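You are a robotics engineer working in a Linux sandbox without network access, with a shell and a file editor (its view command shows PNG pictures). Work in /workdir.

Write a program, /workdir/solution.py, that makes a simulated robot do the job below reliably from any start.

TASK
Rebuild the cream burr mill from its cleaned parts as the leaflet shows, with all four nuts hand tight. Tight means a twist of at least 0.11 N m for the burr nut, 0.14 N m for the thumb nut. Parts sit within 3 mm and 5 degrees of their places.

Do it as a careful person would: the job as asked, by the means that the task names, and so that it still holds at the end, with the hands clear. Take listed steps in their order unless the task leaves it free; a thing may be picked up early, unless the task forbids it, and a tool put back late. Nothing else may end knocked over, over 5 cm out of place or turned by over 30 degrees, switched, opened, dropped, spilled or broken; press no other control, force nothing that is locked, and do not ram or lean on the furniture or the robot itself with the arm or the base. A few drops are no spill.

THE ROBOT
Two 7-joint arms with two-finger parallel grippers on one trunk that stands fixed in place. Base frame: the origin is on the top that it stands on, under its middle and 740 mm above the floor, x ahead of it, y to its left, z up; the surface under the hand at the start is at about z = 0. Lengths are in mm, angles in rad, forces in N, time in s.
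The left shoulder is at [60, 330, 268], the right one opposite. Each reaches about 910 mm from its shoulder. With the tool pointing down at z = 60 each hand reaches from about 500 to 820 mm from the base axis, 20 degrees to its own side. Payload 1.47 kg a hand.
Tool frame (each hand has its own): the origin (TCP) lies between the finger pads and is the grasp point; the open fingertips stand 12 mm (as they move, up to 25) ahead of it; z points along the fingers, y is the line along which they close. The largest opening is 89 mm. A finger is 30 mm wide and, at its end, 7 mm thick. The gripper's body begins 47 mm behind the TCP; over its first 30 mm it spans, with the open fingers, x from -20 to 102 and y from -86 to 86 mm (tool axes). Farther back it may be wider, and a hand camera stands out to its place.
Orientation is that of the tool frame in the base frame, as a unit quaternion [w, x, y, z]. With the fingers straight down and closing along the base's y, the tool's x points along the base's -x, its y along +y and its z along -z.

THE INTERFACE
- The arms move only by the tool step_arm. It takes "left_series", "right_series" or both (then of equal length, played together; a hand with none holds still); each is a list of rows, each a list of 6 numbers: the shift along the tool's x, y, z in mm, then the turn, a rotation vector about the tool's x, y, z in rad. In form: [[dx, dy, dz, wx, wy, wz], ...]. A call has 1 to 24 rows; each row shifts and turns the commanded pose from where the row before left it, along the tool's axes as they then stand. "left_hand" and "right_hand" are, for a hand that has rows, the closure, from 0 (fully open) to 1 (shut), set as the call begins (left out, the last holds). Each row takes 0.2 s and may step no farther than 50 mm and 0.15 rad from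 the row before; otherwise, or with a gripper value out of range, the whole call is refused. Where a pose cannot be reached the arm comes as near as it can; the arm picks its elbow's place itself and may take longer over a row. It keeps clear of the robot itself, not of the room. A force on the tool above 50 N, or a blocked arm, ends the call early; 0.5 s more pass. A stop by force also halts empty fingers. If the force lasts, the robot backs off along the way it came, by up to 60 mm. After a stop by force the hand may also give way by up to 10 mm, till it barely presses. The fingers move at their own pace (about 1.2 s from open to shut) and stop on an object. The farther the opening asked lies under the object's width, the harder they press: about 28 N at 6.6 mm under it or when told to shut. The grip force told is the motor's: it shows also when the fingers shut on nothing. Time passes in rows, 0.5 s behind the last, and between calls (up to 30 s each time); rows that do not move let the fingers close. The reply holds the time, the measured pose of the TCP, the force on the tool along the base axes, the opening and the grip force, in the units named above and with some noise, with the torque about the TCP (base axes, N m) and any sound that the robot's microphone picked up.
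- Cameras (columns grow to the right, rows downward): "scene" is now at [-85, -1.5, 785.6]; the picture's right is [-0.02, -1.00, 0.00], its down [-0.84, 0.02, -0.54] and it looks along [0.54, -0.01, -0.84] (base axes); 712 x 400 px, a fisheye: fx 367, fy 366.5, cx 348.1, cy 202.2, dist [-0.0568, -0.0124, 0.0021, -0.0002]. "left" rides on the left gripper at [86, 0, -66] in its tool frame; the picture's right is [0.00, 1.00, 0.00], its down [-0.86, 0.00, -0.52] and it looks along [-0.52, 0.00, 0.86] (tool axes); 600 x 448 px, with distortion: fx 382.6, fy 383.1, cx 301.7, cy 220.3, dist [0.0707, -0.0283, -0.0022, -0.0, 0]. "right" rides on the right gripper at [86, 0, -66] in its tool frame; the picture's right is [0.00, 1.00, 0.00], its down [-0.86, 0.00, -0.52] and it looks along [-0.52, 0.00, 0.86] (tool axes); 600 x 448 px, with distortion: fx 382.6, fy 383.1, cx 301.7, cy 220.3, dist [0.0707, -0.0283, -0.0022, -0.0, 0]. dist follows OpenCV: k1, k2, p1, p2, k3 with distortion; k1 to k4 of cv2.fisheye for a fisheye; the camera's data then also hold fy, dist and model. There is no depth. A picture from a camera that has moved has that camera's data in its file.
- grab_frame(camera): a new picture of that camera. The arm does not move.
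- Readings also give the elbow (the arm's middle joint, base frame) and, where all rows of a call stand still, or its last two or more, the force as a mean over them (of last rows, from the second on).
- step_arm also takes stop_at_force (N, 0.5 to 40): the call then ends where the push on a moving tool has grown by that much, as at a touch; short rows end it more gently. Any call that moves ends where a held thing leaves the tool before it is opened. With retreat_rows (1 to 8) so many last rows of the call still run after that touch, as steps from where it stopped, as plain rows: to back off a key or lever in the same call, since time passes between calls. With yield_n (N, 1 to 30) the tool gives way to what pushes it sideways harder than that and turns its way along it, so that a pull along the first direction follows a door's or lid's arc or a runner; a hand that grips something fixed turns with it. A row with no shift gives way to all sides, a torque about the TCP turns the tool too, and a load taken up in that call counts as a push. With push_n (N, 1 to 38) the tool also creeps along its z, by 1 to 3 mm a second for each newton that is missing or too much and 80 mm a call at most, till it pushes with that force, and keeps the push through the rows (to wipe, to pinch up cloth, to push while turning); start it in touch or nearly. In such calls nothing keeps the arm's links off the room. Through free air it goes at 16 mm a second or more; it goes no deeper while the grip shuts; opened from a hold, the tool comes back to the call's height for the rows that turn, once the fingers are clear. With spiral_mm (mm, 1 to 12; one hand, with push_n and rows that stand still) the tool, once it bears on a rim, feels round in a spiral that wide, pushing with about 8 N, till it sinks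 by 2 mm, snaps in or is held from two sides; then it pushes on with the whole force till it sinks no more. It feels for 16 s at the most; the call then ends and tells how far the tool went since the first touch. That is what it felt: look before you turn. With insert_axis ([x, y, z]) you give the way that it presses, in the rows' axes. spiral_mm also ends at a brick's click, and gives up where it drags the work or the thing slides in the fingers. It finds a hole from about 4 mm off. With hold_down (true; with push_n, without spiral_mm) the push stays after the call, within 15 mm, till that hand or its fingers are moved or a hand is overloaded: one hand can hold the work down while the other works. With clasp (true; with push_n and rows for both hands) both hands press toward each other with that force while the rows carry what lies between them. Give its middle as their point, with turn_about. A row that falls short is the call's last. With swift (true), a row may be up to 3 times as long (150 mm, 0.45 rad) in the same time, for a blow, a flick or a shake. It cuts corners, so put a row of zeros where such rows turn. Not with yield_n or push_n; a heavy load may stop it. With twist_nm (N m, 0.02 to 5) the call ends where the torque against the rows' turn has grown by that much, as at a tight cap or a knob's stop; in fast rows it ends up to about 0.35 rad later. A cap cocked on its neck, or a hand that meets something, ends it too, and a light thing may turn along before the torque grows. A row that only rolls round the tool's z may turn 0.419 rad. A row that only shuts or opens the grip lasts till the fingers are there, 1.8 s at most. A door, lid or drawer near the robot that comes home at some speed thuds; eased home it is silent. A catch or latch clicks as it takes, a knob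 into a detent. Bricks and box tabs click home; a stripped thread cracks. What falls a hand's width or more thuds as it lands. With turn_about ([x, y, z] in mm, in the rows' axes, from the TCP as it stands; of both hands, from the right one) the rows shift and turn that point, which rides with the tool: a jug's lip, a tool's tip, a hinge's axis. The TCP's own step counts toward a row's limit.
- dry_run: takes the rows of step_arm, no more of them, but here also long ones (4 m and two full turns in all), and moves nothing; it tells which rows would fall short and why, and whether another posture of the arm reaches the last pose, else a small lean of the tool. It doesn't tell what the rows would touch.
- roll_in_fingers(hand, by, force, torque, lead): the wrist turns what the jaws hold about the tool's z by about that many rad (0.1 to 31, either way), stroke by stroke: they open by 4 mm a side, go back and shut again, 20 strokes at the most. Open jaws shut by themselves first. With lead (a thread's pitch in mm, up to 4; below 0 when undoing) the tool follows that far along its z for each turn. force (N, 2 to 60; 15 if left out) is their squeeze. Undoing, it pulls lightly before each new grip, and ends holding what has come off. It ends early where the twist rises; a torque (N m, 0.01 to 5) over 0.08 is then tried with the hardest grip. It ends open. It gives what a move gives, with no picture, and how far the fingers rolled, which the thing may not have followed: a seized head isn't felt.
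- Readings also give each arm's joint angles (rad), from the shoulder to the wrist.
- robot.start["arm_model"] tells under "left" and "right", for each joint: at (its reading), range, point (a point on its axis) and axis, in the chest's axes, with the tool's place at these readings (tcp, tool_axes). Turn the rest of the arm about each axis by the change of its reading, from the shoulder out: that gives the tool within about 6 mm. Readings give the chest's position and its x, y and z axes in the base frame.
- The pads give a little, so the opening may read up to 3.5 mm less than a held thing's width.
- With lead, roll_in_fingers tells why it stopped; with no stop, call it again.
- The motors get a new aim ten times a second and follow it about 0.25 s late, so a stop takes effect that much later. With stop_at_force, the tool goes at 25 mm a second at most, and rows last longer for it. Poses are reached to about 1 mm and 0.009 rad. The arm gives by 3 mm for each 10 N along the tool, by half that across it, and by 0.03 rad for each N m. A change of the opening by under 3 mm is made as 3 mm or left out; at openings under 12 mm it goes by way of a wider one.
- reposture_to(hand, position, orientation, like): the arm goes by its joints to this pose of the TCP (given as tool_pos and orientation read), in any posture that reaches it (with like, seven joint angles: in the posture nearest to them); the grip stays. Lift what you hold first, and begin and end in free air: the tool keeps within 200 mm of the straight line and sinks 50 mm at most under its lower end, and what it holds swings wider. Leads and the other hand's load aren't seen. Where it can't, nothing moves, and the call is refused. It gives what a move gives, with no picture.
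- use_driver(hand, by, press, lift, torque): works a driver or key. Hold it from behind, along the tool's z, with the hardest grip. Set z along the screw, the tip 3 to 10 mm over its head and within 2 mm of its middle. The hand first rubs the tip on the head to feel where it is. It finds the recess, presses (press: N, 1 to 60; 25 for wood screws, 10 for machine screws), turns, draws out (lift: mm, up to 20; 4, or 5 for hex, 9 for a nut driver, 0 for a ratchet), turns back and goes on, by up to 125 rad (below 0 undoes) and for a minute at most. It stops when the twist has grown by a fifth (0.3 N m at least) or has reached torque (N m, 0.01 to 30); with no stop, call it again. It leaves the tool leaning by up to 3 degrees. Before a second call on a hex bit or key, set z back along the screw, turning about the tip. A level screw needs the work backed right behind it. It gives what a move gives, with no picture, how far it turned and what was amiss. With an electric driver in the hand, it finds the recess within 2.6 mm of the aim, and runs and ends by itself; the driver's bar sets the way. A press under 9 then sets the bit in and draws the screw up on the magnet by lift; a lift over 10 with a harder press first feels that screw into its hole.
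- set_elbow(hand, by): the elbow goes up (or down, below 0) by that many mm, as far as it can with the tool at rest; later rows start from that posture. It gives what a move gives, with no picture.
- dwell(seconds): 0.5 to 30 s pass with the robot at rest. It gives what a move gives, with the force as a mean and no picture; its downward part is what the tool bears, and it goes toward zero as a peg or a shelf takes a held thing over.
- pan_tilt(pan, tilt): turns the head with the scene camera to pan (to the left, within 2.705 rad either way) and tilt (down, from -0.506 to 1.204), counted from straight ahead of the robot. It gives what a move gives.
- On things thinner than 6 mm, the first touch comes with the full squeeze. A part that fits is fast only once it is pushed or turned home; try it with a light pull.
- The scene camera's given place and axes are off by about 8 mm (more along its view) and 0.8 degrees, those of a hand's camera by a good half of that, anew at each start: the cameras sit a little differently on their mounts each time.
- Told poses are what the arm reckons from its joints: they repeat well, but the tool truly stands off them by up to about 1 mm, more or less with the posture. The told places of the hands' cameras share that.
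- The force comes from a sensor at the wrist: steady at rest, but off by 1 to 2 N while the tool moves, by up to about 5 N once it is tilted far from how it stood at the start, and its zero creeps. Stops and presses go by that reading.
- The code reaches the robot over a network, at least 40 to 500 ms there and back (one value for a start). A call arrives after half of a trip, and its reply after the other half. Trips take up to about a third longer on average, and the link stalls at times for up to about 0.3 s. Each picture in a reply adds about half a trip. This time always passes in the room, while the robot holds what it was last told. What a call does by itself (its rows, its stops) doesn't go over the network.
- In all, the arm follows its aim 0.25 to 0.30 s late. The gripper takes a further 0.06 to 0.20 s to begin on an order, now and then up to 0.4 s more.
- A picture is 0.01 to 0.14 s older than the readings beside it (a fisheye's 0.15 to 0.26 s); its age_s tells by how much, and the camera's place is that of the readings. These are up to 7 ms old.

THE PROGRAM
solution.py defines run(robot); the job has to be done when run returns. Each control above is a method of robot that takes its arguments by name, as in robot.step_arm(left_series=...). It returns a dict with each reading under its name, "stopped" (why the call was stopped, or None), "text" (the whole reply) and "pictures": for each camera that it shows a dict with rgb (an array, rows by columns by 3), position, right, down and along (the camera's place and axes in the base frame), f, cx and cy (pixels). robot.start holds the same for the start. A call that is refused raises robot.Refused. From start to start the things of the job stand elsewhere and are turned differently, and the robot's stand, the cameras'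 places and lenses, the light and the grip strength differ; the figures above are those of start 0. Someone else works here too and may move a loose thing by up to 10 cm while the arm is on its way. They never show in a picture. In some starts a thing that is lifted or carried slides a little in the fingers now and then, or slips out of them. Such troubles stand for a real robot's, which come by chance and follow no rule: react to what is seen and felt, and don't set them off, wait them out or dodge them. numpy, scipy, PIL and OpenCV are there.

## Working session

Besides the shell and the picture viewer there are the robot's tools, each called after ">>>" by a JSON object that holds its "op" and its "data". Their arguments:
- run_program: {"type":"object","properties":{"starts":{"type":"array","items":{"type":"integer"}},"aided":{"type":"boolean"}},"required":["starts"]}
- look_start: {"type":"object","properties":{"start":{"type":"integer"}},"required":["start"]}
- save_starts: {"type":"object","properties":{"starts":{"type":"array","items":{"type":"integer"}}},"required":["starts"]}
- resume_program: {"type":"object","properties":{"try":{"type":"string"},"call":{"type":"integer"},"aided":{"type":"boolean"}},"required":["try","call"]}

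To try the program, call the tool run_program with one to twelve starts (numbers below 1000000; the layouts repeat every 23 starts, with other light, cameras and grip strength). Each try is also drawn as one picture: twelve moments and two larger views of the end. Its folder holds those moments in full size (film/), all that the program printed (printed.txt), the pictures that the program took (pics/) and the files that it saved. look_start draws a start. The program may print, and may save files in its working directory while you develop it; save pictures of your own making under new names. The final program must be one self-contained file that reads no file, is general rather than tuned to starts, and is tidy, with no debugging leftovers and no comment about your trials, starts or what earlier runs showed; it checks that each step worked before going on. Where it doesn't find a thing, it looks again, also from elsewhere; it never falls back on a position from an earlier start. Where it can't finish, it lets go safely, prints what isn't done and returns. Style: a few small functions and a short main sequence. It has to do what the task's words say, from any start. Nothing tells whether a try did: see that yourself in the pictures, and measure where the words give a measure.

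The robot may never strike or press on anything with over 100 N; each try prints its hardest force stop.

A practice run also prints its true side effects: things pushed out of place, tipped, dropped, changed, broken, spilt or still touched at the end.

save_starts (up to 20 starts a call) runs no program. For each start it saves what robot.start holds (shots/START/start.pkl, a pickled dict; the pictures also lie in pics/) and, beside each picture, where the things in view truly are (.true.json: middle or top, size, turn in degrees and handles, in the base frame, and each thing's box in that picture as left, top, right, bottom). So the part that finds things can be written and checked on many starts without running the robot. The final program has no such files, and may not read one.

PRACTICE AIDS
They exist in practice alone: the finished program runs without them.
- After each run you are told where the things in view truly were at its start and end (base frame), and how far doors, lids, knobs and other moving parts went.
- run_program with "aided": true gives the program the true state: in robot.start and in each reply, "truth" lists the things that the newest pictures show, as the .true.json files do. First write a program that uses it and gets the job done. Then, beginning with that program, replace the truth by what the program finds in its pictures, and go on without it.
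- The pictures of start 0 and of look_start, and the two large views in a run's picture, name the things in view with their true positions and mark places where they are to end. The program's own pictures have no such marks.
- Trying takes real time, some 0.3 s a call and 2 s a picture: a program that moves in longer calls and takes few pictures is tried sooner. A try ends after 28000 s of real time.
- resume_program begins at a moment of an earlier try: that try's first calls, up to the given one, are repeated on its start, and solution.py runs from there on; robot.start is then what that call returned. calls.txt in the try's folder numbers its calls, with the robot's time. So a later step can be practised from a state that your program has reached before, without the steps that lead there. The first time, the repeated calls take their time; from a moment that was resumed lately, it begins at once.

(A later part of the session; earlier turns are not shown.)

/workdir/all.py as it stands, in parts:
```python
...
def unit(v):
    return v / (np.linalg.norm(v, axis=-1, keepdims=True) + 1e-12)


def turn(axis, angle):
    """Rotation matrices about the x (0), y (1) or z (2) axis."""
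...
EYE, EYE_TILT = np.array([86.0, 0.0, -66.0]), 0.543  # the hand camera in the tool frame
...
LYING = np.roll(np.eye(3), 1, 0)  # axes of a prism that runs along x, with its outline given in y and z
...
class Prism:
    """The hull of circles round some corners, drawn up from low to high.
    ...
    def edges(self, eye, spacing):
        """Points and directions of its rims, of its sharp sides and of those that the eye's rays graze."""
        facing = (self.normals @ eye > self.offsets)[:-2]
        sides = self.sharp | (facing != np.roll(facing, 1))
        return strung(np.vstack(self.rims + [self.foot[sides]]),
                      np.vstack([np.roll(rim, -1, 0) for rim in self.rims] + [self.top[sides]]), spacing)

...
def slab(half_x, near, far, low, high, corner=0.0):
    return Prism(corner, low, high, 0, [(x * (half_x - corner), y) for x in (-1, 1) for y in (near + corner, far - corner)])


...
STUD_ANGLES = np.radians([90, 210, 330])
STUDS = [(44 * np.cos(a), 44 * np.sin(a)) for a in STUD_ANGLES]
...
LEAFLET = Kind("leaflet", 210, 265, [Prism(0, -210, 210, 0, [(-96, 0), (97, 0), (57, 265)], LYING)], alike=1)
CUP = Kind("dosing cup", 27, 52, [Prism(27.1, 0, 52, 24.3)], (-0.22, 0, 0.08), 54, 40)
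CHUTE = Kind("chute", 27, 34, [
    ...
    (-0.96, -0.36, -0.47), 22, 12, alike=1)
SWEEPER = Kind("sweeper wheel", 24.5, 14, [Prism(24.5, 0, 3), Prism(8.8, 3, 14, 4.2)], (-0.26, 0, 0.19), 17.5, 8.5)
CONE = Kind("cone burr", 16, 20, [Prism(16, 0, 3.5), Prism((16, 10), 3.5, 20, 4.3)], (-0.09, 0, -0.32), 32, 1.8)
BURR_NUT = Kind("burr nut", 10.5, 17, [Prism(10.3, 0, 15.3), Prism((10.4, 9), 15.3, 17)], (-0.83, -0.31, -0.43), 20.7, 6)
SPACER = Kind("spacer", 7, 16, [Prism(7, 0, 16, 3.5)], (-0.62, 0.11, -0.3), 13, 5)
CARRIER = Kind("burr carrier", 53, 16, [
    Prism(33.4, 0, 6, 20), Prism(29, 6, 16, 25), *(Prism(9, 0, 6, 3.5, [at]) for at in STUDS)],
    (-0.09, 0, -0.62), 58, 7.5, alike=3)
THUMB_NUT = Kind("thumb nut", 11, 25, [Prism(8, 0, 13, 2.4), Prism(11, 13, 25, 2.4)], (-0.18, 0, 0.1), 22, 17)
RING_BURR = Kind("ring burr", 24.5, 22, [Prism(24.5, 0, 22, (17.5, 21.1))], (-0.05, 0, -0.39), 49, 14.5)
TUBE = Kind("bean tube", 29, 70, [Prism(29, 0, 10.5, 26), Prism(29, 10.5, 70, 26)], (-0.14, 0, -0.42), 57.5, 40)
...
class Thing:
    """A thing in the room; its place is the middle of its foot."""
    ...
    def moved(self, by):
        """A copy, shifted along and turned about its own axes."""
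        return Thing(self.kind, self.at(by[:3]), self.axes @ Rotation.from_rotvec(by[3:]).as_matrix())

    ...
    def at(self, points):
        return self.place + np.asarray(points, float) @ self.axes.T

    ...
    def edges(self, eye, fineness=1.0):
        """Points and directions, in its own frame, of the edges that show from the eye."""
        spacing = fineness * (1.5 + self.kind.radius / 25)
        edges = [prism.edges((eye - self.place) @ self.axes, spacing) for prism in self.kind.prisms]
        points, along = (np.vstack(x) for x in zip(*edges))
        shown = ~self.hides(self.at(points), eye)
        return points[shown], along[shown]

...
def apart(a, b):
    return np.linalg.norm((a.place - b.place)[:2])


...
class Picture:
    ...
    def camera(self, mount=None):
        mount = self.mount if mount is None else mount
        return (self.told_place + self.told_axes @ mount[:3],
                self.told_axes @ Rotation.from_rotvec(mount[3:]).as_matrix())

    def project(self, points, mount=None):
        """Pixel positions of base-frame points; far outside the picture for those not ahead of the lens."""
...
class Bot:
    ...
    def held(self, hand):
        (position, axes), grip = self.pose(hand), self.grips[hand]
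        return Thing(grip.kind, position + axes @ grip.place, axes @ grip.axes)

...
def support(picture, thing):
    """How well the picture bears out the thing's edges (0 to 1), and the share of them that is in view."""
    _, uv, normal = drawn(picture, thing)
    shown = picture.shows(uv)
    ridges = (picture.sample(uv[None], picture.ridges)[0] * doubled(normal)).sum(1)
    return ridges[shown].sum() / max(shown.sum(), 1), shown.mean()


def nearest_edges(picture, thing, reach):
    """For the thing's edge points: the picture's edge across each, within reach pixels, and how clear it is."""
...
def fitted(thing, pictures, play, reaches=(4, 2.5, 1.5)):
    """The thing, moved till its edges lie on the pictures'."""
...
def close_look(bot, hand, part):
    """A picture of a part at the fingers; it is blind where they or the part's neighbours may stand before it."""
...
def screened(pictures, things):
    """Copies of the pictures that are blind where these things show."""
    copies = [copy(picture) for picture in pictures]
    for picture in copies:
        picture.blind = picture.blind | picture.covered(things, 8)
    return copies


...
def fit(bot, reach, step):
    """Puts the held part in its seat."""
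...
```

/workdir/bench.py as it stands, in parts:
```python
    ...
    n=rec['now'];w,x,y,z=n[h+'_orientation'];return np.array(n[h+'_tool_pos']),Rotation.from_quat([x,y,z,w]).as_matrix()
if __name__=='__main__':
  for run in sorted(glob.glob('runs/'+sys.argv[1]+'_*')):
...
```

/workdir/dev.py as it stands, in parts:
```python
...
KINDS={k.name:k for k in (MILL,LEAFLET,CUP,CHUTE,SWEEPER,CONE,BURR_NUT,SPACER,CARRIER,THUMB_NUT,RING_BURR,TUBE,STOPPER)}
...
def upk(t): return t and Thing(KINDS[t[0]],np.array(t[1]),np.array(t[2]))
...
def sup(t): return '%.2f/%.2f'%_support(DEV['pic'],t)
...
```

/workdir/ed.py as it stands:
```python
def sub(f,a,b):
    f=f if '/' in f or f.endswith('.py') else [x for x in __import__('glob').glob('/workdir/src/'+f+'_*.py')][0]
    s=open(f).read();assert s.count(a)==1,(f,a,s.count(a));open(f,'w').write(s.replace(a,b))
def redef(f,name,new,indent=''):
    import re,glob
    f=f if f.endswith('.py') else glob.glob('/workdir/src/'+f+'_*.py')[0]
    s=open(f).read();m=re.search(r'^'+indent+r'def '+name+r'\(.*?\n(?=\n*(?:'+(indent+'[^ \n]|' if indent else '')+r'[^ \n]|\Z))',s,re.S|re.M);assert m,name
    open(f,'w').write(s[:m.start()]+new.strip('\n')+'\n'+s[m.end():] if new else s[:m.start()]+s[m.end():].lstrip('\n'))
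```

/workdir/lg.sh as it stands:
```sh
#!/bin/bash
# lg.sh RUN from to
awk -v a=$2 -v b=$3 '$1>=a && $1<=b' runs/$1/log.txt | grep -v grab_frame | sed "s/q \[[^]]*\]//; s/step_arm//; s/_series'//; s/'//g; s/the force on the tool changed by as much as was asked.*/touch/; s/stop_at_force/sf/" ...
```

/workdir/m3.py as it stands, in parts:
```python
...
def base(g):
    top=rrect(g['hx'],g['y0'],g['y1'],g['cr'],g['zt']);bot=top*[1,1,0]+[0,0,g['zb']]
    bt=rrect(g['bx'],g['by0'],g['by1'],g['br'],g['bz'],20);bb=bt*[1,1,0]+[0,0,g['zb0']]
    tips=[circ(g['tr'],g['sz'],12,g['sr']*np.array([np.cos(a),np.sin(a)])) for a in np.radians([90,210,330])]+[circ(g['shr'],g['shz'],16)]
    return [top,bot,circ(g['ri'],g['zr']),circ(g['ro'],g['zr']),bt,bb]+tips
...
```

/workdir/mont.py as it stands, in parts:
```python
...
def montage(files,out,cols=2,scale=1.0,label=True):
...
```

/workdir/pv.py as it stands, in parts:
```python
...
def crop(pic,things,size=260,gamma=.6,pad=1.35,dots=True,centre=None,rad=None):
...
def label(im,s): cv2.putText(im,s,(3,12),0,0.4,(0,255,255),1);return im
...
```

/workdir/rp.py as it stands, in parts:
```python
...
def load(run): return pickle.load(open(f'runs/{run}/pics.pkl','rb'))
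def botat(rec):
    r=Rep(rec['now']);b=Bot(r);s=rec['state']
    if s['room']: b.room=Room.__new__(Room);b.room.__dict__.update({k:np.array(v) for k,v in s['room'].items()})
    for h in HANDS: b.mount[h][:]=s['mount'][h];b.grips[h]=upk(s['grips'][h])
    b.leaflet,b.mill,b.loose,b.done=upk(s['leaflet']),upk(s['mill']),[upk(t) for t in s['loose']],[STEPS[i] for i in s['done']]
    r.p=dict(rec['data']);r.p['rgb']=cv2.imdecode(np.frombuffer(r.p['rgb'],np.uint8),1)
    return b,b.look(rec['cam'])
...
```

View /tmp/v.png

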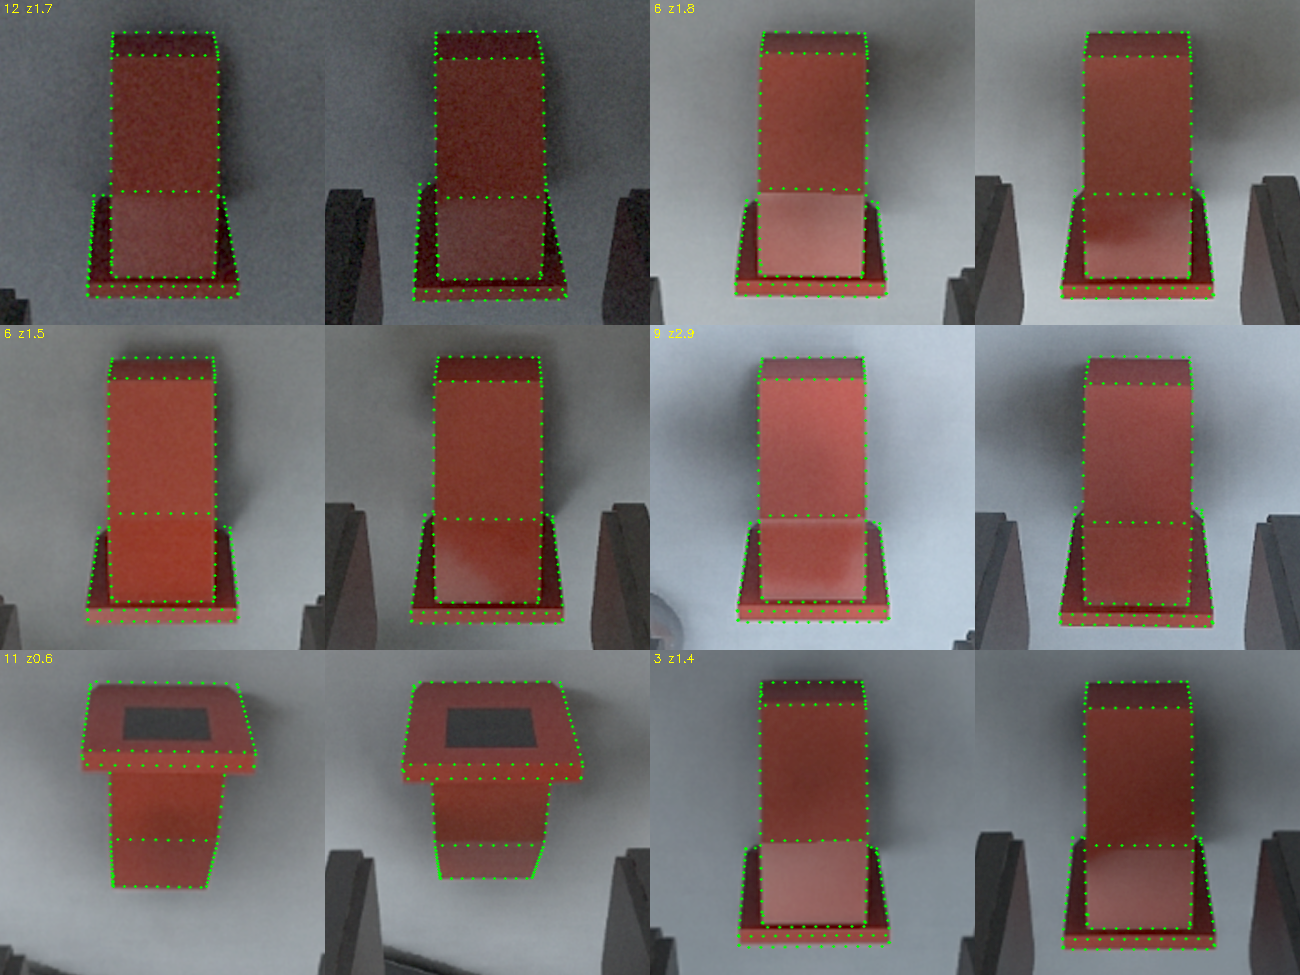

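```bash
cd /workdir && cat p12.py | head -50; cat > q7.py <<'E'
from bench import *
ims=[]
for s in (12,6,9,11,3,0):
    P=load(f'038_start{s}')
    T=[r for r in P if r['tag']=='check_grip' and r['state']['grips'][r['cam']] and r['state']['grips'][r['cam']][0]=='chute']
    for r in T:
        b,p=botat(r)
        if np.hypot(*(b.held(r['cam']).place-b.mill.place)[:2])<120:
            ims.append(label(crop(p,[b.mill],430,centre=b.mill.at((0,-58,100)),rad=48,dots=False),f'{s} {r["n"]}'));break
montage(ims,'/tmp/v.png',3)
E
python3 q7.py
```

```text
from rp import *
P=load('034_start2');P2=load('030_start2')
V=[]
for PP,ns in ((P,(950,952,955,957,966,984,986,989,991,999)),(P2,(946,948,951,953,962,964))):
  for n in ns:
    rec=min(PP,key=lambda r:abs(r['n']-n));b,p=botat(rec)
    tr=[t for t in rec['now']['truth'] if t['name']=='bean tube stopper'][0]
    if tr['tilt']: continue
    t=Thing(STOPPER,np.r_[tr['centre'][:2],tr['foot_top_z'][0]].astype(float))
    t=best_shift(p,t,around(p.project(t.middle),8))[1]
    V.append([rec['n'],p,t,np.array([2,2,0.01 if t.place[2]<1 else 1.5,0,0,0]),t.place.copy(),tr])
f=lambda p:[Prism(24.5,0,p[0]),Prism(p[1],p[0],16-p[2]),Prism((p[1],p[1]-p[3]),16-p[2],16),Prism(p[4],16,30-p[5]),Prism((p[4],p[4]-p[6]),30-p[5],30)]
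def score(k,refit):
    s=0
    for v in V:
        t=replace(v[2],kind=k)
        if refit: t=v[2]=fitted(t,[v[1]],v[3],reaches=(3,2,1.5))
        s+=support(v[1],t)[0]
    return s/len(V)
print(len(V),score(STOPPER,True))
p=np.array([8,29,1.2,1.2,10,1.5,1.5]);mk=lambda p:replace(STOPPER,prisms=f(p))
print(score(mk(p),True))
for rep in range(4):
    for j in range(len(p)):
        ds=np.arange(-5,6)*(0.2 if rep<2 else .1);sc=[score(mk(np.maximum(p+d*np.eye(len(p))[j],.05)),False) for d in ds]
        p[j]+=ds[np.argmax(np.convolve(sc,[.25,.5,.25],'same'))]
    print(score(mk(p),True),p)
for v in V: print(v[0],np.round(v[2].place-np.r_[v[5]['centre'][:2],v[5]['foot_top_z'][0]],1),round(support(v[1],v[2])[0],2))
montage([crop(v[1],[v[2]],400,pad=1.1) for v in V[:6]],'/tmp/v.png',3)
```

View /tmp/v.png

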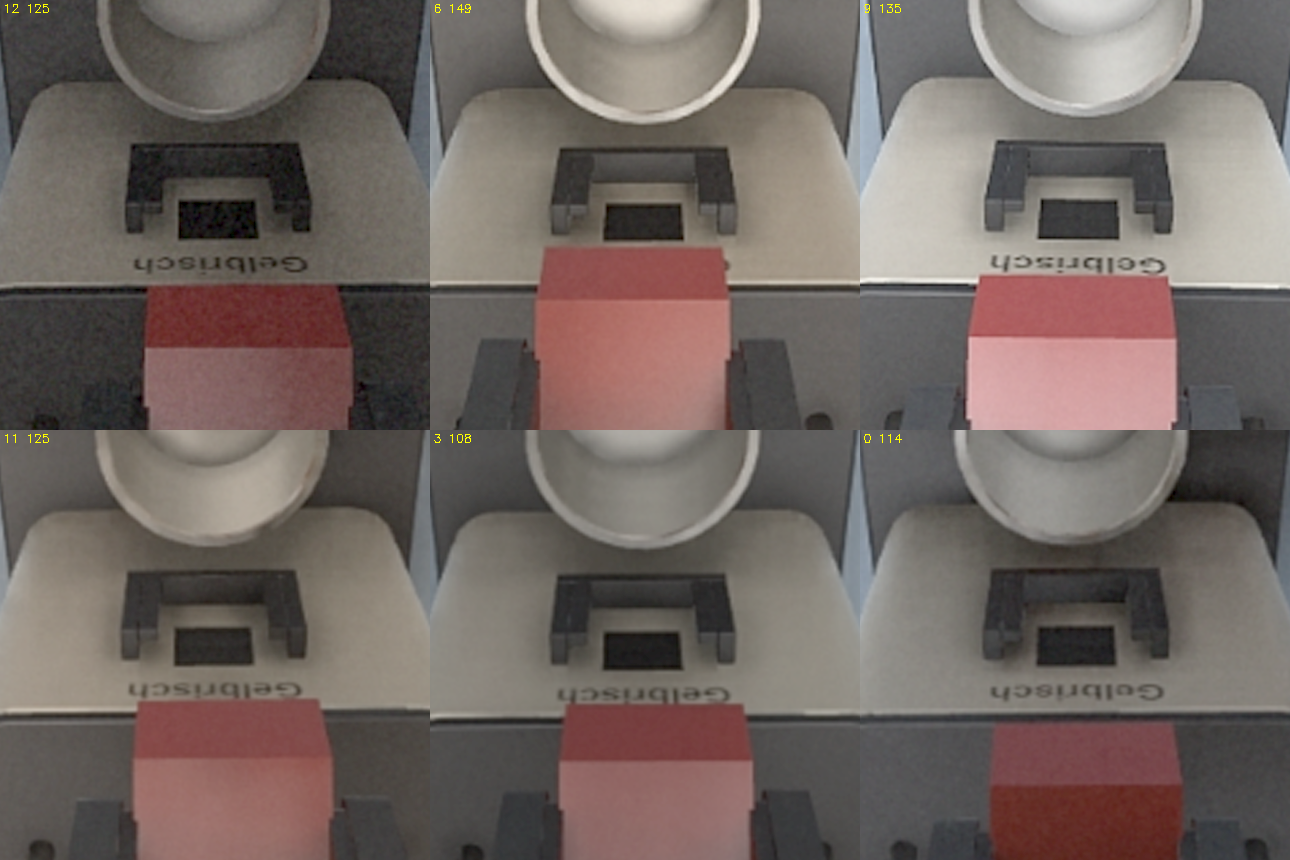

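```bash
cd /workdir && for s in 0 3 4 5 6 7 8 9 10 11 12; do echo "== $s"; awk 'index($0,"STEP 1 "){c++} /STEP/&&!index($0,"STEP 1 ")&&c{exit} c' runs/038_start$s/ev.txt | grep "lower\|  x \(sink\|lay\|fit\)\|seat \[.*t[0-9]" | cut -c1-90 | head -7; done
```

```text
== 0
121   lower [ -0.3 -79.9  77.2] F [-0.6 -0.2  0.7]
123   lower [ -2.7 -80.4  76.4] F [ 2.8  1.8 -0.7]
127   seat [-1.7 -0.9  0.6] t3 e(0.5,0.8,1.6) y-1.5 TILT2 0.41/1.00
== 3
116   lower [  0.  -78.3  77.3] F [-0.1 -0.2  0.1]
118   lower [  3.1 -79.   76.4] F [ 1.5  2.4 -0.6]
122   seat [ 0.4 -1.5  0.9] t4 e(-1.3,2.0,1.9) y1.7 TILT2 0.45/1.00
== 4
126   lower [  0.5 -79.1  76.4] F [0.5 0.2 1. ]
130   seat [0.8 0.5 1.5] t3 e(-0.5,-0.5,2.5) y-1.2 TILT2 0.38/1.00
== 5
== 6
156   lower [  0.1 -80.1  99.9] F [-0.2  1.   0. ]
158   lower [ -1.5 -82.7  76.8] F [ 1.  -0.9  0.7]
159   x sink it does not go in
167   lower [  0.6 -80.6 101.2] F [-0.1  0.1 -0.1]
169   lower [ -2.1 -82.4  77.1] F [0.1 1.  0.8]
171   lower [ -3.6 -86.7  76.8] F [-2.6 -5.9  0.5]
172   x sink it does not go in
== 7
169   lower [ -0.1 -79.5  76.9] F [-0.8 -0.3  0.6]
173   seat [-0.1 -0.7  0.5] t4 e(-0.8,-0.5,1.5) y0.3 TILT2 0.42/1.00
== 8
112   lower [  0.3 -79.7  77.4] F [-0.2 -0.3  1.1]
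114   lower [  0.1 -79.3  76. ] F [-0.4  0.   1.4]
118   seat [-0.7  0.4  2.9] t3 e(-0.6,-0.9,3.9) y1.0 TILT2 0.44/1.00
== 9
156   x fit the mill's front was not felt
164   lower -0.9578952185561462 F [0.5 0.2 0.5]
188   lower [  0.3 -79.   91.8] F [0.1 0.2 0.6]
190   lower [ -0.4 -78.5  90.7] F [0.2 0.7 0.5]
192   lower [ -2.  -79.5  74.9] F [0.8 0.7 0.6]
193   x sink it does not go in
201   lower [  0.4 -79.7  79.7] F [-0.4  1.3  0.5]
== 10
112   lower [  0.3 -81.2  78.5] F [-0.2 -0.1  0.9]
114   lower [  2.9 -82.5  77.4] F [-0.2  0.3  0.4]
116   lower [  3.9 -82.7  76.9] F [ 1.7  3.5 -0.3]
117   x sink it does not go in
126   lower [  0.3 -80.9  80.6] F [1.1 0.3 1. ]
128   lower [  3.1 -81.5  79.2] F [0.  0.  0.8]
130   lower [  4.2 -82.   78.1] F [0.3 0.5 0.6]
== 11
107   lower 0.8533655140184777 F [-0.8  0.7  0. ]
134   lower [ -0.2 -80.2  76.6] F [0.1 0.3 0.7]
138   seat [0.8 0.6 1.4] t3 e(0.5,0.9,2.4) y-0.9 TILT2 0.44/1.00
== 12
133   lower [ -0.4 -79.7  76.4] F [-0.1  0.1  0. ]
137   seat [ 0.6 -0.3  1.4] t3 e(0.2,-1.2,2.4) y-0.6 TILT2 0.43/1.00
```

```bash
cd /workdir && W=170 ./lg.sh 038_start9 135 165; W=170 ./lg.sh 038_start12 125 140
```

```text
136 235.4  {right: (1, [3.27, -0.86, 0.0, -0.0, 0.0, -0.01]), sf: 6} [  1.  -86.7 226.2] F [ 0.1  0.  -0.1] Tz -0.01 gap 22.0 27.2  
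137 236.3  {right: (1, [0.38, 0.76, -0.52, -0.0, 0.01, 0.0]), sf: 6} [  0.  -87.2 227.2] F [ 0.4  0.1 -0.1] Tz -0.01 gap 22.0 26.9  
138 240.2  {right: (8, [-0.63, -0.3, 74.06, 0.01, -0.0, -0.0]), sf: 6} [  0.5 -86.4 152.1] F [ 0.2  0.1 -0.2] Tz -0.01 gap 22.0 27.4  
139 241.1  {right: (1, [0.62, 0.27, -1.03, -0.0, -0.0, 0.0]), sf: 6} [  0.6 -87.6 153.8] F [ 0.2 -0.1 -0.4] Tz -0.01 gap 22.0 27.3  
141 242.7  {right: (2, [-0.59, 0.03, 10.32, -0.0, 0.0, 0.0]), sf: 6} [  0.1 -86.5 143. ] F [0.5 0.  0.1] Tz -0.01 gap 22.0 27.1  
142 246.4  {right: (15, [-7.0, -0.07, -0.05, 0.0, 0.0, 0.0]), sf: 3} [  0.2 -80.5 143.6] F [ 1.7 -2.1  0.2] Tz -0.04 gap 22.0 27.8  
143 247.9  {right: (4, [0.12, -0.05, -15.88, 0.0, 0.0, 0.0]), sf: 12} [  0.2 -80.5 158.4] F [ 2.1 -1.4 -1.2] Tz -0.06 gap 22.0 27.4  
145 249.3  {right: (1, [6.62, -0.41, 5.08, -0.0, -0.0, 0.0]), sf: 6} [ -0.4 -85.5 154.4] F [ 0.2  0.2 -0.1] Tz -0.01 gap 22.0 27.6  
146 250.2  {right: (1, [1.51, -0.67, 1.03, -0.0, 0.0, 0.0]), sf: 6} [  0.6 -86.6 153.4] F [ 0.3  0.2 -0.2] Tz -0.01 gap 22.0 27.5  
148 251.8  {right: (2, [0.47, 0.52, 10.17, -0.0, 0.0, 0.0]), sf: 6} [  0.1 -87.2 142.7] F [ 0.3 -0.1 -0.2] Tz -0.01 gap 22.0 27.1  
149 255.6  {right: (15, [-7.0, 0.02, -0.07, 0.0, 0.0, 0.0]), sf: 3} [  0.  -80.2 142.7] F [ 1.  -0.8  0.1] Tz -0.03 gap 22.0 27.1  
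150 257.1  {right: (4, [0.14, -0.09, -16.54, 0.0, 0.0, 0.0]), sf: 12} [  0.1 -80.2 159.6] F [ 0.7  0.  -0.3] Tz -0.03 gap 22.0 27.6  
152 258.6  {right: (1, [6.55, -0.14, 6.39, -0.0, -0.0, -0.01]), sf: 6} [  0.2 -86.3 152.8] F [0.6 0.7 0. ] Tz -0.01 gap 22.0 27.5  
154 260.2  {right: (1, [0.62, 0.05, 9.69, -0.0, 0.0, 0.0]), sf: 6} [  0.9 -87.1 143.4] F [ 0.3  0.2 -0.3] Tz -0.01 gap 22.0 27.4  
155 263.7  {right: (14, [-7.0, -0.04, -0.07, 0.0, 0.0, 0.0]), sf: 3} [  0.5 -80.6 142.7] F [ 0.4  0.2 -0.2] Tz -0.01 gap 22.0 27.9  
156 267.8  {right: (5, [0.69, -0.09, -84.26, 0.0, 0.0, 0.0]), sf: 10} [  0.  -80.6 227.6] F [ 0.3  0.2 -0.1] Tz -0.02 gap 22.0 26.7  
157 269.6  {right: (5, [51.43, -56.8, 37.95, 0.0, 0.01, 0.27])} [338.4 227.9 190.5] F [ 0.4  0.4 -0.3] Tz -0.01 gap 22.0 27.5  
158 271.4  {right: (5, [46.9, -62.23, 41.6, 0.0, 0.0, 0.27])} [415.  211.7 150.4] F [ 0.3  0.4 -0.3] Tz -0.01 gap 22.0 27.6  
159 272.6 reposture_to {hand: right} [414.9 211.2 150.3] F [ 0.4  0.2 -0.3] Tz -0.02 gap 22.0 27.2  
160 274.5  {right: (6, [41.2, -69.13, 44.18, -0.01, -0.01, 0.28])} [490.5 181.6 107.4] F [0.2 0.2 0.1] Tz -0.01 gap 22.0 27.3  
162 278.0  {right: (7, [0.29, 0.21, 60.24, 0.0, 0.0, 0.0]), sf: 6} [490.9 181.5  46.4] F [ 0.5  0.2 -0.1] Tz -0.01 gap 22.0 27.6  
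163 279.0  {right: (1, [0.43, 0.53, -0.76, -0.0, -0.0, -0.0]), sf: 6} [490.4 180.7  47.9] F [ 0.5  0.1 -0.1] Tz -0.01 gap 22.0 27.0  
164 282.0  {right: (12, [-0.08, -0.03, 17.74, 0.0, 0.0, 0.0]), sf: 4} [490.2 180.8  36.2] F [0.5 0.2 0.5] Tz -0.01 gap 22.0 27.1  stopped in row 12 (right hand): touch
165 283.6  {right: (1, [0.0, 0.0, 0.0, 0.0, 0.0, 0.0]), right_hand: 0.6629213483146068} [490.3 180.8  36.2] F [ 0.5  0.3 -0.2] Tz -0.01 gap 30.0 0.0  
126 199.1  {left: (1, [2.45, -0.08, -0.01, -0.01, 0.01, -0.01]), sf: 6} [  0.2 -86.8 226.8] F [-0.3 -0.1 -0.6] Tz 0.0 gap 22.0 21.7  
127 202.7  {left: (8, [-0.65, -0.27, 75.41, 0.01, 0.0, -0.0]), sf: 6} [  1.  -86.5 151.4] F [-0.2 -0.1 -0.6] Tz 0.0 gap 22.0 21.6  
128 203.6  {left: (1, [0.02, 0.91, 0.02, -0.0, 0.0, -0.0]), sf: 6} [  0.  -86.8 151.3] F [-0.2 -0.2 -0.6] Tz 0.0 gap 22.0 21.5  
130 204.9  {left: (2, [-0.6, -0.39, 10.04, -0.0, -0.01, -0.0]), sf: 6} [ -0.4 -86.6 141.6] F [-0.2  0.  -0.3] Tz 0.0 gap 22.0 22.0  
131 207.7  {left: (15, [-7.0, 0.03, -0.03, 0.0, 0.0, 0.0]), sf: 3} [ -0.5 -82.5 141.5] F [-1.  -0.1 -0.5] Tz 0.01 gap 22.0 21.4  stopped in row 11 (left hand): touch
132 208.5  {left: (1, [0.7, -0.0, 0.0, 0.0, 0.0, 0.0])} [  0.  -83.8 141.4] F [-0.3  0.1 -0.4] Tz -0.01 gap 22.0 22.2  
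133 214.0  {left: (24, [-0.22, -0.27, 34.7, 0.0, 0.0, 0.0]), sf: 4} [ -0.2 -83.  111.7] F [-0.1  0.1  0. ] Tz 0.0 gap 22.0 21.9  stopped in row 24 (left hand): touch
135 215.3  {left: (1, [0.0, 0.0, 0.0, 0.0, 0.0, 0.0]), left_hand: 0.6629213483146068} [ -0.2 -83.  111.6] F [-0.2  0.  -0.5] Tz 0.0 gap 30.0 0.0  
136 220.5  {left: (6, [0.48, 0.68, -115.36, 0.0, 0.0, 0.0]), sf: 10} [ -0.4 -83.5 227.2] F [-0.1 -0.1 -0.6] Tz -0.01 gap 30.0 0.0  
138 223.6  {right: (1, [0.0, 0.0, 0.0, 0.0, 0.0, 0.0]), right_hand: 0.601123595505618} [ 212.7 -100.3 1024.1] F [-1.6  0.6  0.4] Tz -0.23 gap 36.0 0.0  
139 225.9 reposture_to {hand: left} [ 83.9  12.7 626.7] F [-0.7  0.  -0.5] Tz 0.03 gap 30.0 0.1  
140 228.4 reposture_to {hand: left} [ 277.6  161.5 1024.8] F [-0.9 -0.3 -0.5] Tz 0.1 gap 30.0 0.1  
```

```bash
cd /workdir && cat > q8.py <<'E'
# joint refit of shapes + camera mounts over a batch's pictures
from bench import *
from scipy.spatial import cKDTree
import scipy.sparse as sp,scipy.sparse.linalg as sl
def studs(R): return [(R*np.cos(a),R*np.sin(a)) for a in STUD_ANGLES]
SH={
'mill':(lambda p:[slab(p[0],p[1],p[2],0,p[3],p[4]),slab(p[5],p[6],p[7],p[3],p[8],p[9]),slab(p[10],p[11],p[12],p[8],p[13],p[14]),Prism(p[15],p[13],p[16],p[17]),Prism(4,p[13],171),*(Prism(3,p[13],158,0,[at]) for at in studs(p[18])),Prism(p[19],p[3],p[20],p[21],[(0,p[22])])],
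  [61.8,-130.1,63.5,12.6,16.3,56,-56.5,57.6,122,13.9,55,-55,56,125,13,30.35,140.2,27.4,44,31,17.8,28.5,-93.5]),
'chute':(lambda p:[slab(p[0],p[1],p[2],0,p[3]),Prism(0,-p[4],p[4],0,[(p[5],0),(-4,0),(p[1],10),(p[1],p[6]),(p[7],p[8]),(p[5],p[9])],LYING)],[16,20,23,34,11,-23,31,0,28,12]),
'cone burr':(lambda p:[Prism(16,0,p[0]),Prism((16,p[1]),p[0],p[2],p[3])],[3.5,10,20,4.3]),
'dosing cup':(lambda p:[Prism(p[0],0,p[1],p[2])],[27.1,52,24.3]),
'sweeper wheel':(lambda p:[Prism(p[0],0,p[1]),Prism(p[2],p[1],p[3],p[4])],[24.5,3,8.8,14,4.2]),
'burr nut':(lambda p:[Prism(p[0],0,p[1]),Prism((p[0],p[2]),p[1],p[3])],[10.3,15.3,9,17]),
'spacer':(lambda p:[Prism(p[0],0,p[1],p[2])],[7,16,3.5]),
'thumb nut':(lambda p:[Prism(p[0],0,p[1],2.4),Prism(p[2],p[1],p[3],p[4])],[8,13,11,25,2.4]),
'burr carrier':(lambda p:[Prism(p[0],0,p[1],p[2]),Prism(p[3],p[1],p[4],p[5]),*(Prism(p[6],0,p[1],p[7],[at]) for at in STUDS)],[33.4,6,20,29,16,25,9,3.5]),
'ring burr':(lambda p:[Prism(p[0],0,p[1],(p[2],p[3]))],[24.5,22,17.5,21.1]),
}
def groups(runs):
    G=[]
    for run in runs:
        P=load(run);seen=Counter()
        for i,r in enumerate(P[:-1]):
            h=r['cam']
            if r['tag']=='take' and all(x['tag']=='spotted' for x in P[i-3:i]) and P[i+1]['state']['grips'][h]:
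                b,p=botat(r);b.grips[h]=upk(P[i+1]['state']['grips'][h]);t=b.held(h)
                seen[t.kind.name]+=1
                if t.kind.name not in SH or seen[t.kind.name]>3: continue
                V=[close_look(botat(x)[0],h,t) for x in P[i-3:i]]
                t=Thing(t.kind,t.place*(1,1,0),turn(2,t.yaw))
                G.append([(run,h),fitted(t,V,np.array([3,3,0,0,0,.05]),(6,4,2.5)),V])
            if r['tag']=='check_grip' and P[i+1]['tag']=='check_grip' and P[i-1]['tag']=='take' and r['state']['grips'][h]:
                seen['m',r['state']['grips'][h][0]]+=1
                if seen['m',r['state']['grips'][h][0]]>1: continue
                V=[]
                for x in P[i:i+2]:
                    b,p=botat(x);V+=screened([close_look(b,h,b.held(h))],[b.held(h)]+b.mounted)
                if apart(b.held(h),b.mill)<120: G.append([(run,h),b.mill,V])
    return G
def solve(G,names,iters=(3,2.5,2,1.5,1.5,1.5),fix=()):
    cams=sorted({g[0] for g in G});th={n:np.array(SH[n][1],float) for n in SH};off={};k=0
    for n in SH: off[n]=k;k+=len(th[n])
    for c in cams: off[c]=k;k+=6
    off['common']=k;k+=6;g0=k;k+=4*len(G)
    dm={c:np.zeros(6) for c in cams};dm['common']=np.zeros(6);base={c:next(g[2][0].mount.copy() for g in G if g[0]==c) for c in cams}
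    # mount basis: along the ray to the fingertips, rotations about the fingertips
    tip=(np.array([0,0,9.])-EYE)@CAM;B=np.zeros((6,6));B[0,:3]=unit(tip);B[1,0]=1;B[2,:3]=np.cross(unit(tip),[1,0,0])
    for j in range(3): w=np.eye(3)[j];B[3+j,3:]=w;B[3+j,:3]=-np.cross(w,tip)
    SIG=np.array([.7,.15,.15,.004,.004,.003]);SIGC=np.array([3,.3,.3,.003,.003,.003])
    for reach in iters:
        K={n:replace(KINDS[n],prisms=SH[n][0](th[n])) for n in SH}
        KD={n:[replace(KINDS[n],prisms=SH[n][0](th[n]+.02*e)) for e in np.eye(len(th[n]))] for n in names}
        rows=[];res=[];W=[];sup=collections.defaultdict(list)
        for gi,g in enumerate(G):
            n=g[1].kind.name;t=g[1]=replace(g[1],kind=K[n])
            for p in g[2]:
                p.mount=base[g[0]]+(dm[g[0]]+dm['common'])@B;sup[n].append(support(p,t)[0])
                pts,uv,nm,cl=nearest_edges(p,t,reach)
                if len(pts)<5: continue
                f=lambda X,m=None:((p.project(X,m)-uv)*nm).sum(1);r0=f(t.at(pts));cols=[];J=[]
                for j,e in enumerate(np.diag([1,1,1,0,0,1.])[[0,1,2,5]]): J.append((f(t.moved(e*.001).at(pts))-r0)/.001*(j<3 or t.kind.alike<24));cols.append(g0+4*gi+j)
                for j in range(6): d=(f(t.at(pts),p.mount+B[j]*1e-4)-r0)/1e-4;J+=[d,d];cols+=[off[g[0]]+j,off['common']+j]
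                for j,kd in enumerate(KD.get(n,[])):
                    q=np.vstack([pr.edges((p.camera()[0]-t.place)@t.axes,1.5+kd.radius/25)[0] for pr in kd.prisms]);d,ix=cKDTree(q).query(pts)
                    J.append(np.where(d<.3,f(t.at(q[ix]))-r0,0)/.02);cols.append(off[n]+j)
                J=np.array(J).T;rows.append(sp.csr_matrix((J.ravel(),(np.repeat(np.arange(len(pts)),len(cols)),np.tile(cols,len(pts)))),shape=(len(pts),k)));res.append(r0);W.append(cl*.3)
        A=sp.vstack(rows).tocsr();r=np.concatenate(res);W=np.concatenate(W)
        pr=np.zeros(k);x0=np.zeros(k)
        for n in SH: s=slice(off[n],off[n]+len(th[n]));pr[s]=1/1.5**2;x0[s]=th[n]-SH[n][1]
        for n,j in fix: pr[off[n]+j]=1e5
        for c in cams: pr[off[c]:off[c]+6]=1/SIG**2;x0[off[c]:off[c]+6]=dm[c]
        pr[off['common']:g0]=1/SIGC**2;x0[off['common']:g0]=dm['common']
        pr[g0:]=np.tile([.01,.01,1/.2**2,1],len(G));x0[g0+2::4]=[g[1].place[2] for g in G]
        x=np.zeros(k)
        for _ in range(5):
            w=W/(1+((r+A@x)/(.4*reach))**2);AT=A.T.multiply(w).tocsr();x=-np.linalg.solve((AT@A).toarray()+np.diag(pr),AT@r+pr*x0)
        for n in names: th[n]+=x[off[n]:off[n]+len(th[n])]
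        for c in dm: dm[c]+=x[off[c]:off[c]+6]
        for gi,g in enumerate(G): d=x[g0+4*gi:g0+4*gi+4];g[1]=g[1].moved(np.r_[d[:3],0,0,d[3]])
        print(reach,{n[:5]:round(float(np.mean(v)),3) for n,v in sup.items()},'common',dm['common']*[1,1,1,1e3,1e3,1e3],flush=True)
    for n in names: print(n,th[n],'z %.2f'%np.mean([g[1].place[2] for g in G if g[1].kind.name==n]))
    D=np.array([dm[c] for c in cams])*[1,1,1,1e3,1e3,1e3];print('per camera std',D.std(0),'along',D[:,0])
    return th,dm,B
import collections
if __name__=='__main__':
    G=groups([f'038_start{s}' for s in (0,3,4,6,7,8,9,10,11,12)]);print(Counter(g[1].kind.name for g in G))
    th,dm,B=solve(G,list(SH),fix=[('mill',18)]);pickle.dump((th,dm,B,[(g[0],g[1].kind.name,g[1].place,g[1].axes) for g in G]),open('/tmp/fit.pkl','wb'))
    ims=[]
    for n in ('mill','mill','chute','cone burr','burr nut','burr carrier'):
        L=[g for g in G if g[1].kind.name==n];g=L[(len(ims)*5+1)%len(L)]
        ims.append(crop(g[2][0],[g[1]],430,pad=1.1) if n!='mill' else crop(g[2][0],[g[1]],430,centre=g[1].at((0,-20,120)),rad=75))
    montage(ims,'/tmp/v.png',3)
E
time python3 q8.py
```

```text
bash:  9976 Killed                     python3 q8.py

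real	1m26.297s
user	0m38.175s
sys	0m25.678s
```

```bash
cd /workdir && free -g | head -2 && python3 - <<'E'
from ed import *
sub('q8.py',"                pts,uv,nm,cl=nearest_edges(p,t,reach)\n","                pts,uv,nm,cl=nearest_edges(p,t,reach);slim(p)\n")
sub('q8.py',"                p.mount=base","                fat(p);p.mount=base")
sub('q8.py',"(6,4,2.5)),V])","(6,4,2.5)),V]);[slim(v) for v in V]")
sub('q8.py',"G.append([(run,h),b.mill,V])","G.append([(run,h),b.mill,V]);[slim(v) for v in V]")
sub('q8.py',"def groups(","""def slim(p):
    for k in ('soft','slopes','ridges','faint'): p.__dict__.pop(k,None)
def fat(p): p.soft=cv2.GaussianBlur(p.rgb.astype(np.float32),(0,0),.8)
def groups(""")
E
time python3 q8.py
```

```text
               total        used        free      shared  buff/cache   available
Mem:               3           0           3           0           0           3
Counter({'mill': 57, 'sweeper wheel': 17, 'chute': 16, 'dosing cup': 12, 'spacer': 11, 'cone burr': 10, 'burr nut': 8, 'thumb nut': 6, 'burr carrier': 2, 'ring burr': 2})
3 {'dosin': 0.465, 'mill': 0.401, 'chute': 0.487, 'sweep': 0.415, 'cone ': 0.251, 'burr ': 0.29, 'space': 0.521, 'thumb': 0.363, 'ring ': 0.413} common [ 1.7 -0.  -0.9  3.5  0.8 -1.2]
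2.5 {'dosin': 0.495, 'mill': 0.579, 'chute': 0.646, 'sweep': 0.496, 'cone ': 0.299, 'burr ': 0.361, 'space': 0.558, 'thumb': 0.402, 'ring ': 0.44} common [ 2.3  0.  -1.2  3.8  0.5 -0.9]
2 {'dosin': 0.493, 'mill': 0.604, 'chute': 0.654, 'sweep': 0.503, 'cone ': 0.307, 'burr ': 0.365, 'space': 0.561, 'thumb': 0.403, 'ring ': 0.446} common [ 2.5 -0.  -1.3  4.   0.4 -0.8]
1.5 {'dosin': 0.494, 'mill': 0.63, 'chute': 0.647, 'sweep': 0.52, 'cone ': 0.311, 'burr ': 0.367, 'space': 0.561, 'thumb': 0.403, 'ring ': 0.446} common [ 2.6 -0.  -1.2  4.4 -0.  -0.1]
1.5 {'dosin': 0.493, 'mill': 0.64, 'chute': 0.646, 'sweep': 0.517, 'cone ': 0.311, 'burr ': 0.368, 'space': 0.563, 'thumb': 0.404, 'ring ': 0.448} common [ 2.6 -0.  -1.2  4.5  0.1 -0.3]
1.5 {'dosin': 0.493, 'mill': 0.638, 'chute': 0.646, 'sweep': 0.519, 'cone ': 0.311, 'burr ': 0.364, 'space': 0.567, 'thumb': 0.403, 'ring ': 0.447} common [ 2.7 -0.  -1.3  4.7 -0.  -0.1]
mill [  62.2 -130.5   64.2    9.9   16.8   56.3  -56.3   58.2  121.7   14.2   56.2  -56.4   58.2  121.8   14.5   30.4  138.5   27.9   44.    29.1   17.6   28.8  -95.8] z 0.01
chute [ 15.9  19.1  23.1  33.2  11.  -22.8  31.2   1.3  27.3  11.5] z -0.04
cone burr [ 0.5 10.2 18.9  4.3] z 0.01
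dosing cup [27.  50.2 24.1] z 0.02
sweeper wheel [24.7  0.1  9.  11.5  4.2] z 0.07
burr nut [10.4 14.5  9.  16.2] z -0.05
spacer [ 6.7 15.5  4. ] z -0.01
thumb nut [ 7.9 12.7 10.7 24.   2. ] z 0.00
burr carrier [33.9  3.9 19.9 28.9 14.4 24.6  9.5  3.5] z -0.11
ring burr [24.3 20.9 17.  20.9] z -0.02
per camera std [0.6 0.  0.1 3.8 3.1 1.2] along [-0.  -0.3 -0.7  0.4 -0.5 -0.2  0.5  0.   0.5  0.1 -1.4  0.6 -0.6 -0.5 -0.   0.4  0.3 -0.2  1.6]
real	2m4.340s
user	2m12.243s
sys	0m1.437s
```

```bash
cd /workdir && python3 - <<'E'
from ed import *
sub('q8.py',"fix=[('mill',18)]","fix=[('mill',18),('mill',13),('mill',16),('chute',3),('cone burr',2),('dosing cup',1),('sweeper wheel',3),('burr nut',3),('spacer',1),('thumb nut',3),('burr carrier',4),('ring burr',1)]")
sub('q8.py',"12.6,16.3,56,-56.5,57.6,122,13.9,55,-55,56,125,13,30.35,140.2","12.6,16.3,56.2,-56.3,58.2,123.2,14,54,-54,56,124.8,12,30.35,140.3")
E
time python3 q8.py
```

```text
Counter({'mill': 57, 'sweeper wheel': 17, 'chute': 16, 'dosing cup': 12, 'spacer': 11, 'cone burr': 10, 'burr nut': 8, 'thumb nut': 6, 'burr carrier': 2, 'ring burr': 2})
3 {'dosin': 0.465, 'mill': 0.358, 'chute': 0.487, 'sweep': 0.415, 'cone ': 0.251, 'burr ': 0.29, 'space': 0.521, 'thumb': 0.363, 'ring ': 0.413} common [ 1.  -0.  -0.3  3.9  0.6 -1.2]
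2.5 {'dosin': 0.495, 'mill': 0.553, 'chute': 0.633, 'sweep': 0.451, 'cone ': 0.287, 'burr ': 0.343, 'space': 0.537, 'thumb': 0.371, 'ring ': 0.436} common [ 1.3 -0.  -0.3  4.1  0.5 -1.3]
2 {'dosin': 0.499, 'mill': 0.578, 'chute': 0.651, 'sweep': 0.453, 'cone ': 0.301, 'burr ': 0.343, 'space': 0.543, 'thumb': 0.389, 'ring ': 0.443} common [ 1.3 -0.  -0.3  4.1  0.3 -0.9]
1.5 {'dosin': 0.498, 'mill': 0.593, 'chute': 0.655, 'sweep': 0.454, 'cone ': 0.307, 'burr ': 0.347, 'space': 0.555, 'thumb': 0.383, 'ring ': 0.442} common [ 1.3 -0.  -0.3  4.2  0.1 -0.5]
1.5 {'dosin': 0.497, 'mill': 0.625, 'chute': 0.654, 'sweep': 0.452, 'cone ': 0.309, 'burr ': 0.345, 'space': 0.57, 'thumb': 0.385, 'ring ': 0.441} common [ 1.2 -0.  -0.3  4.1  0.1 -0.6]
1.5 {'dosin': 0.497, 'mill': 0.632, 'chute': 0.649, 'sweep': 0.454, 'cone ': 0.311, 'burr ': 0.346, 'space': 0.572, 'thumb': 0.376, 'ring ': 0.44} common [ 1.2 -0.  -0.3  4.1  0.2 -0.9]
mill [  61.9 -130.3   63.9   12.4   16.7   55.9  -55.9   57.9  124.5   14.    55.9  -56.    57.9  124.8   14.4   30.3  140.3   27.7   44.    29.1   18.7   28.6  -95.2] z -0.02
chute [ 16.   19.2  23.2  34.   11.1 -22.8  32.1   1.2  28.   11.9] z 0.08
cone burr [ 0.8 10.3 20.   4.3] z 0.00
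dosing cup [27.  52.  24.1] z -0.00
sweeper wheel [24.5  2.6  8.9 14.   4.2] z 0.00
burr nut [10.5 15.   9.1 17. ] z -0.01
spacer [ 6.8 16.   4.2] z 0.03
thumb nut [ 7.7 13.7 10.8 25.   1.9] z 0.03
burr carrier [33.8  5.4 20.1 28.9 16.  24.5  9.3  3.5] z -0.10
ring burr [24.3 22.  17.5 21. ] z -0.01
per camera std [0.7 0.  0.1 4.5 3.1 1.2] along [-0.3 -0.1 -1.   0.9 -0.5 -0.3  0.4  0.2  0.4  0.4 -1.5  0.8 -0.5 -0.5 -0.2  0.4  0.3 -0.3  1.7]
real	2m9.587s
user	2m17.611s
sys	0m1.292s
```

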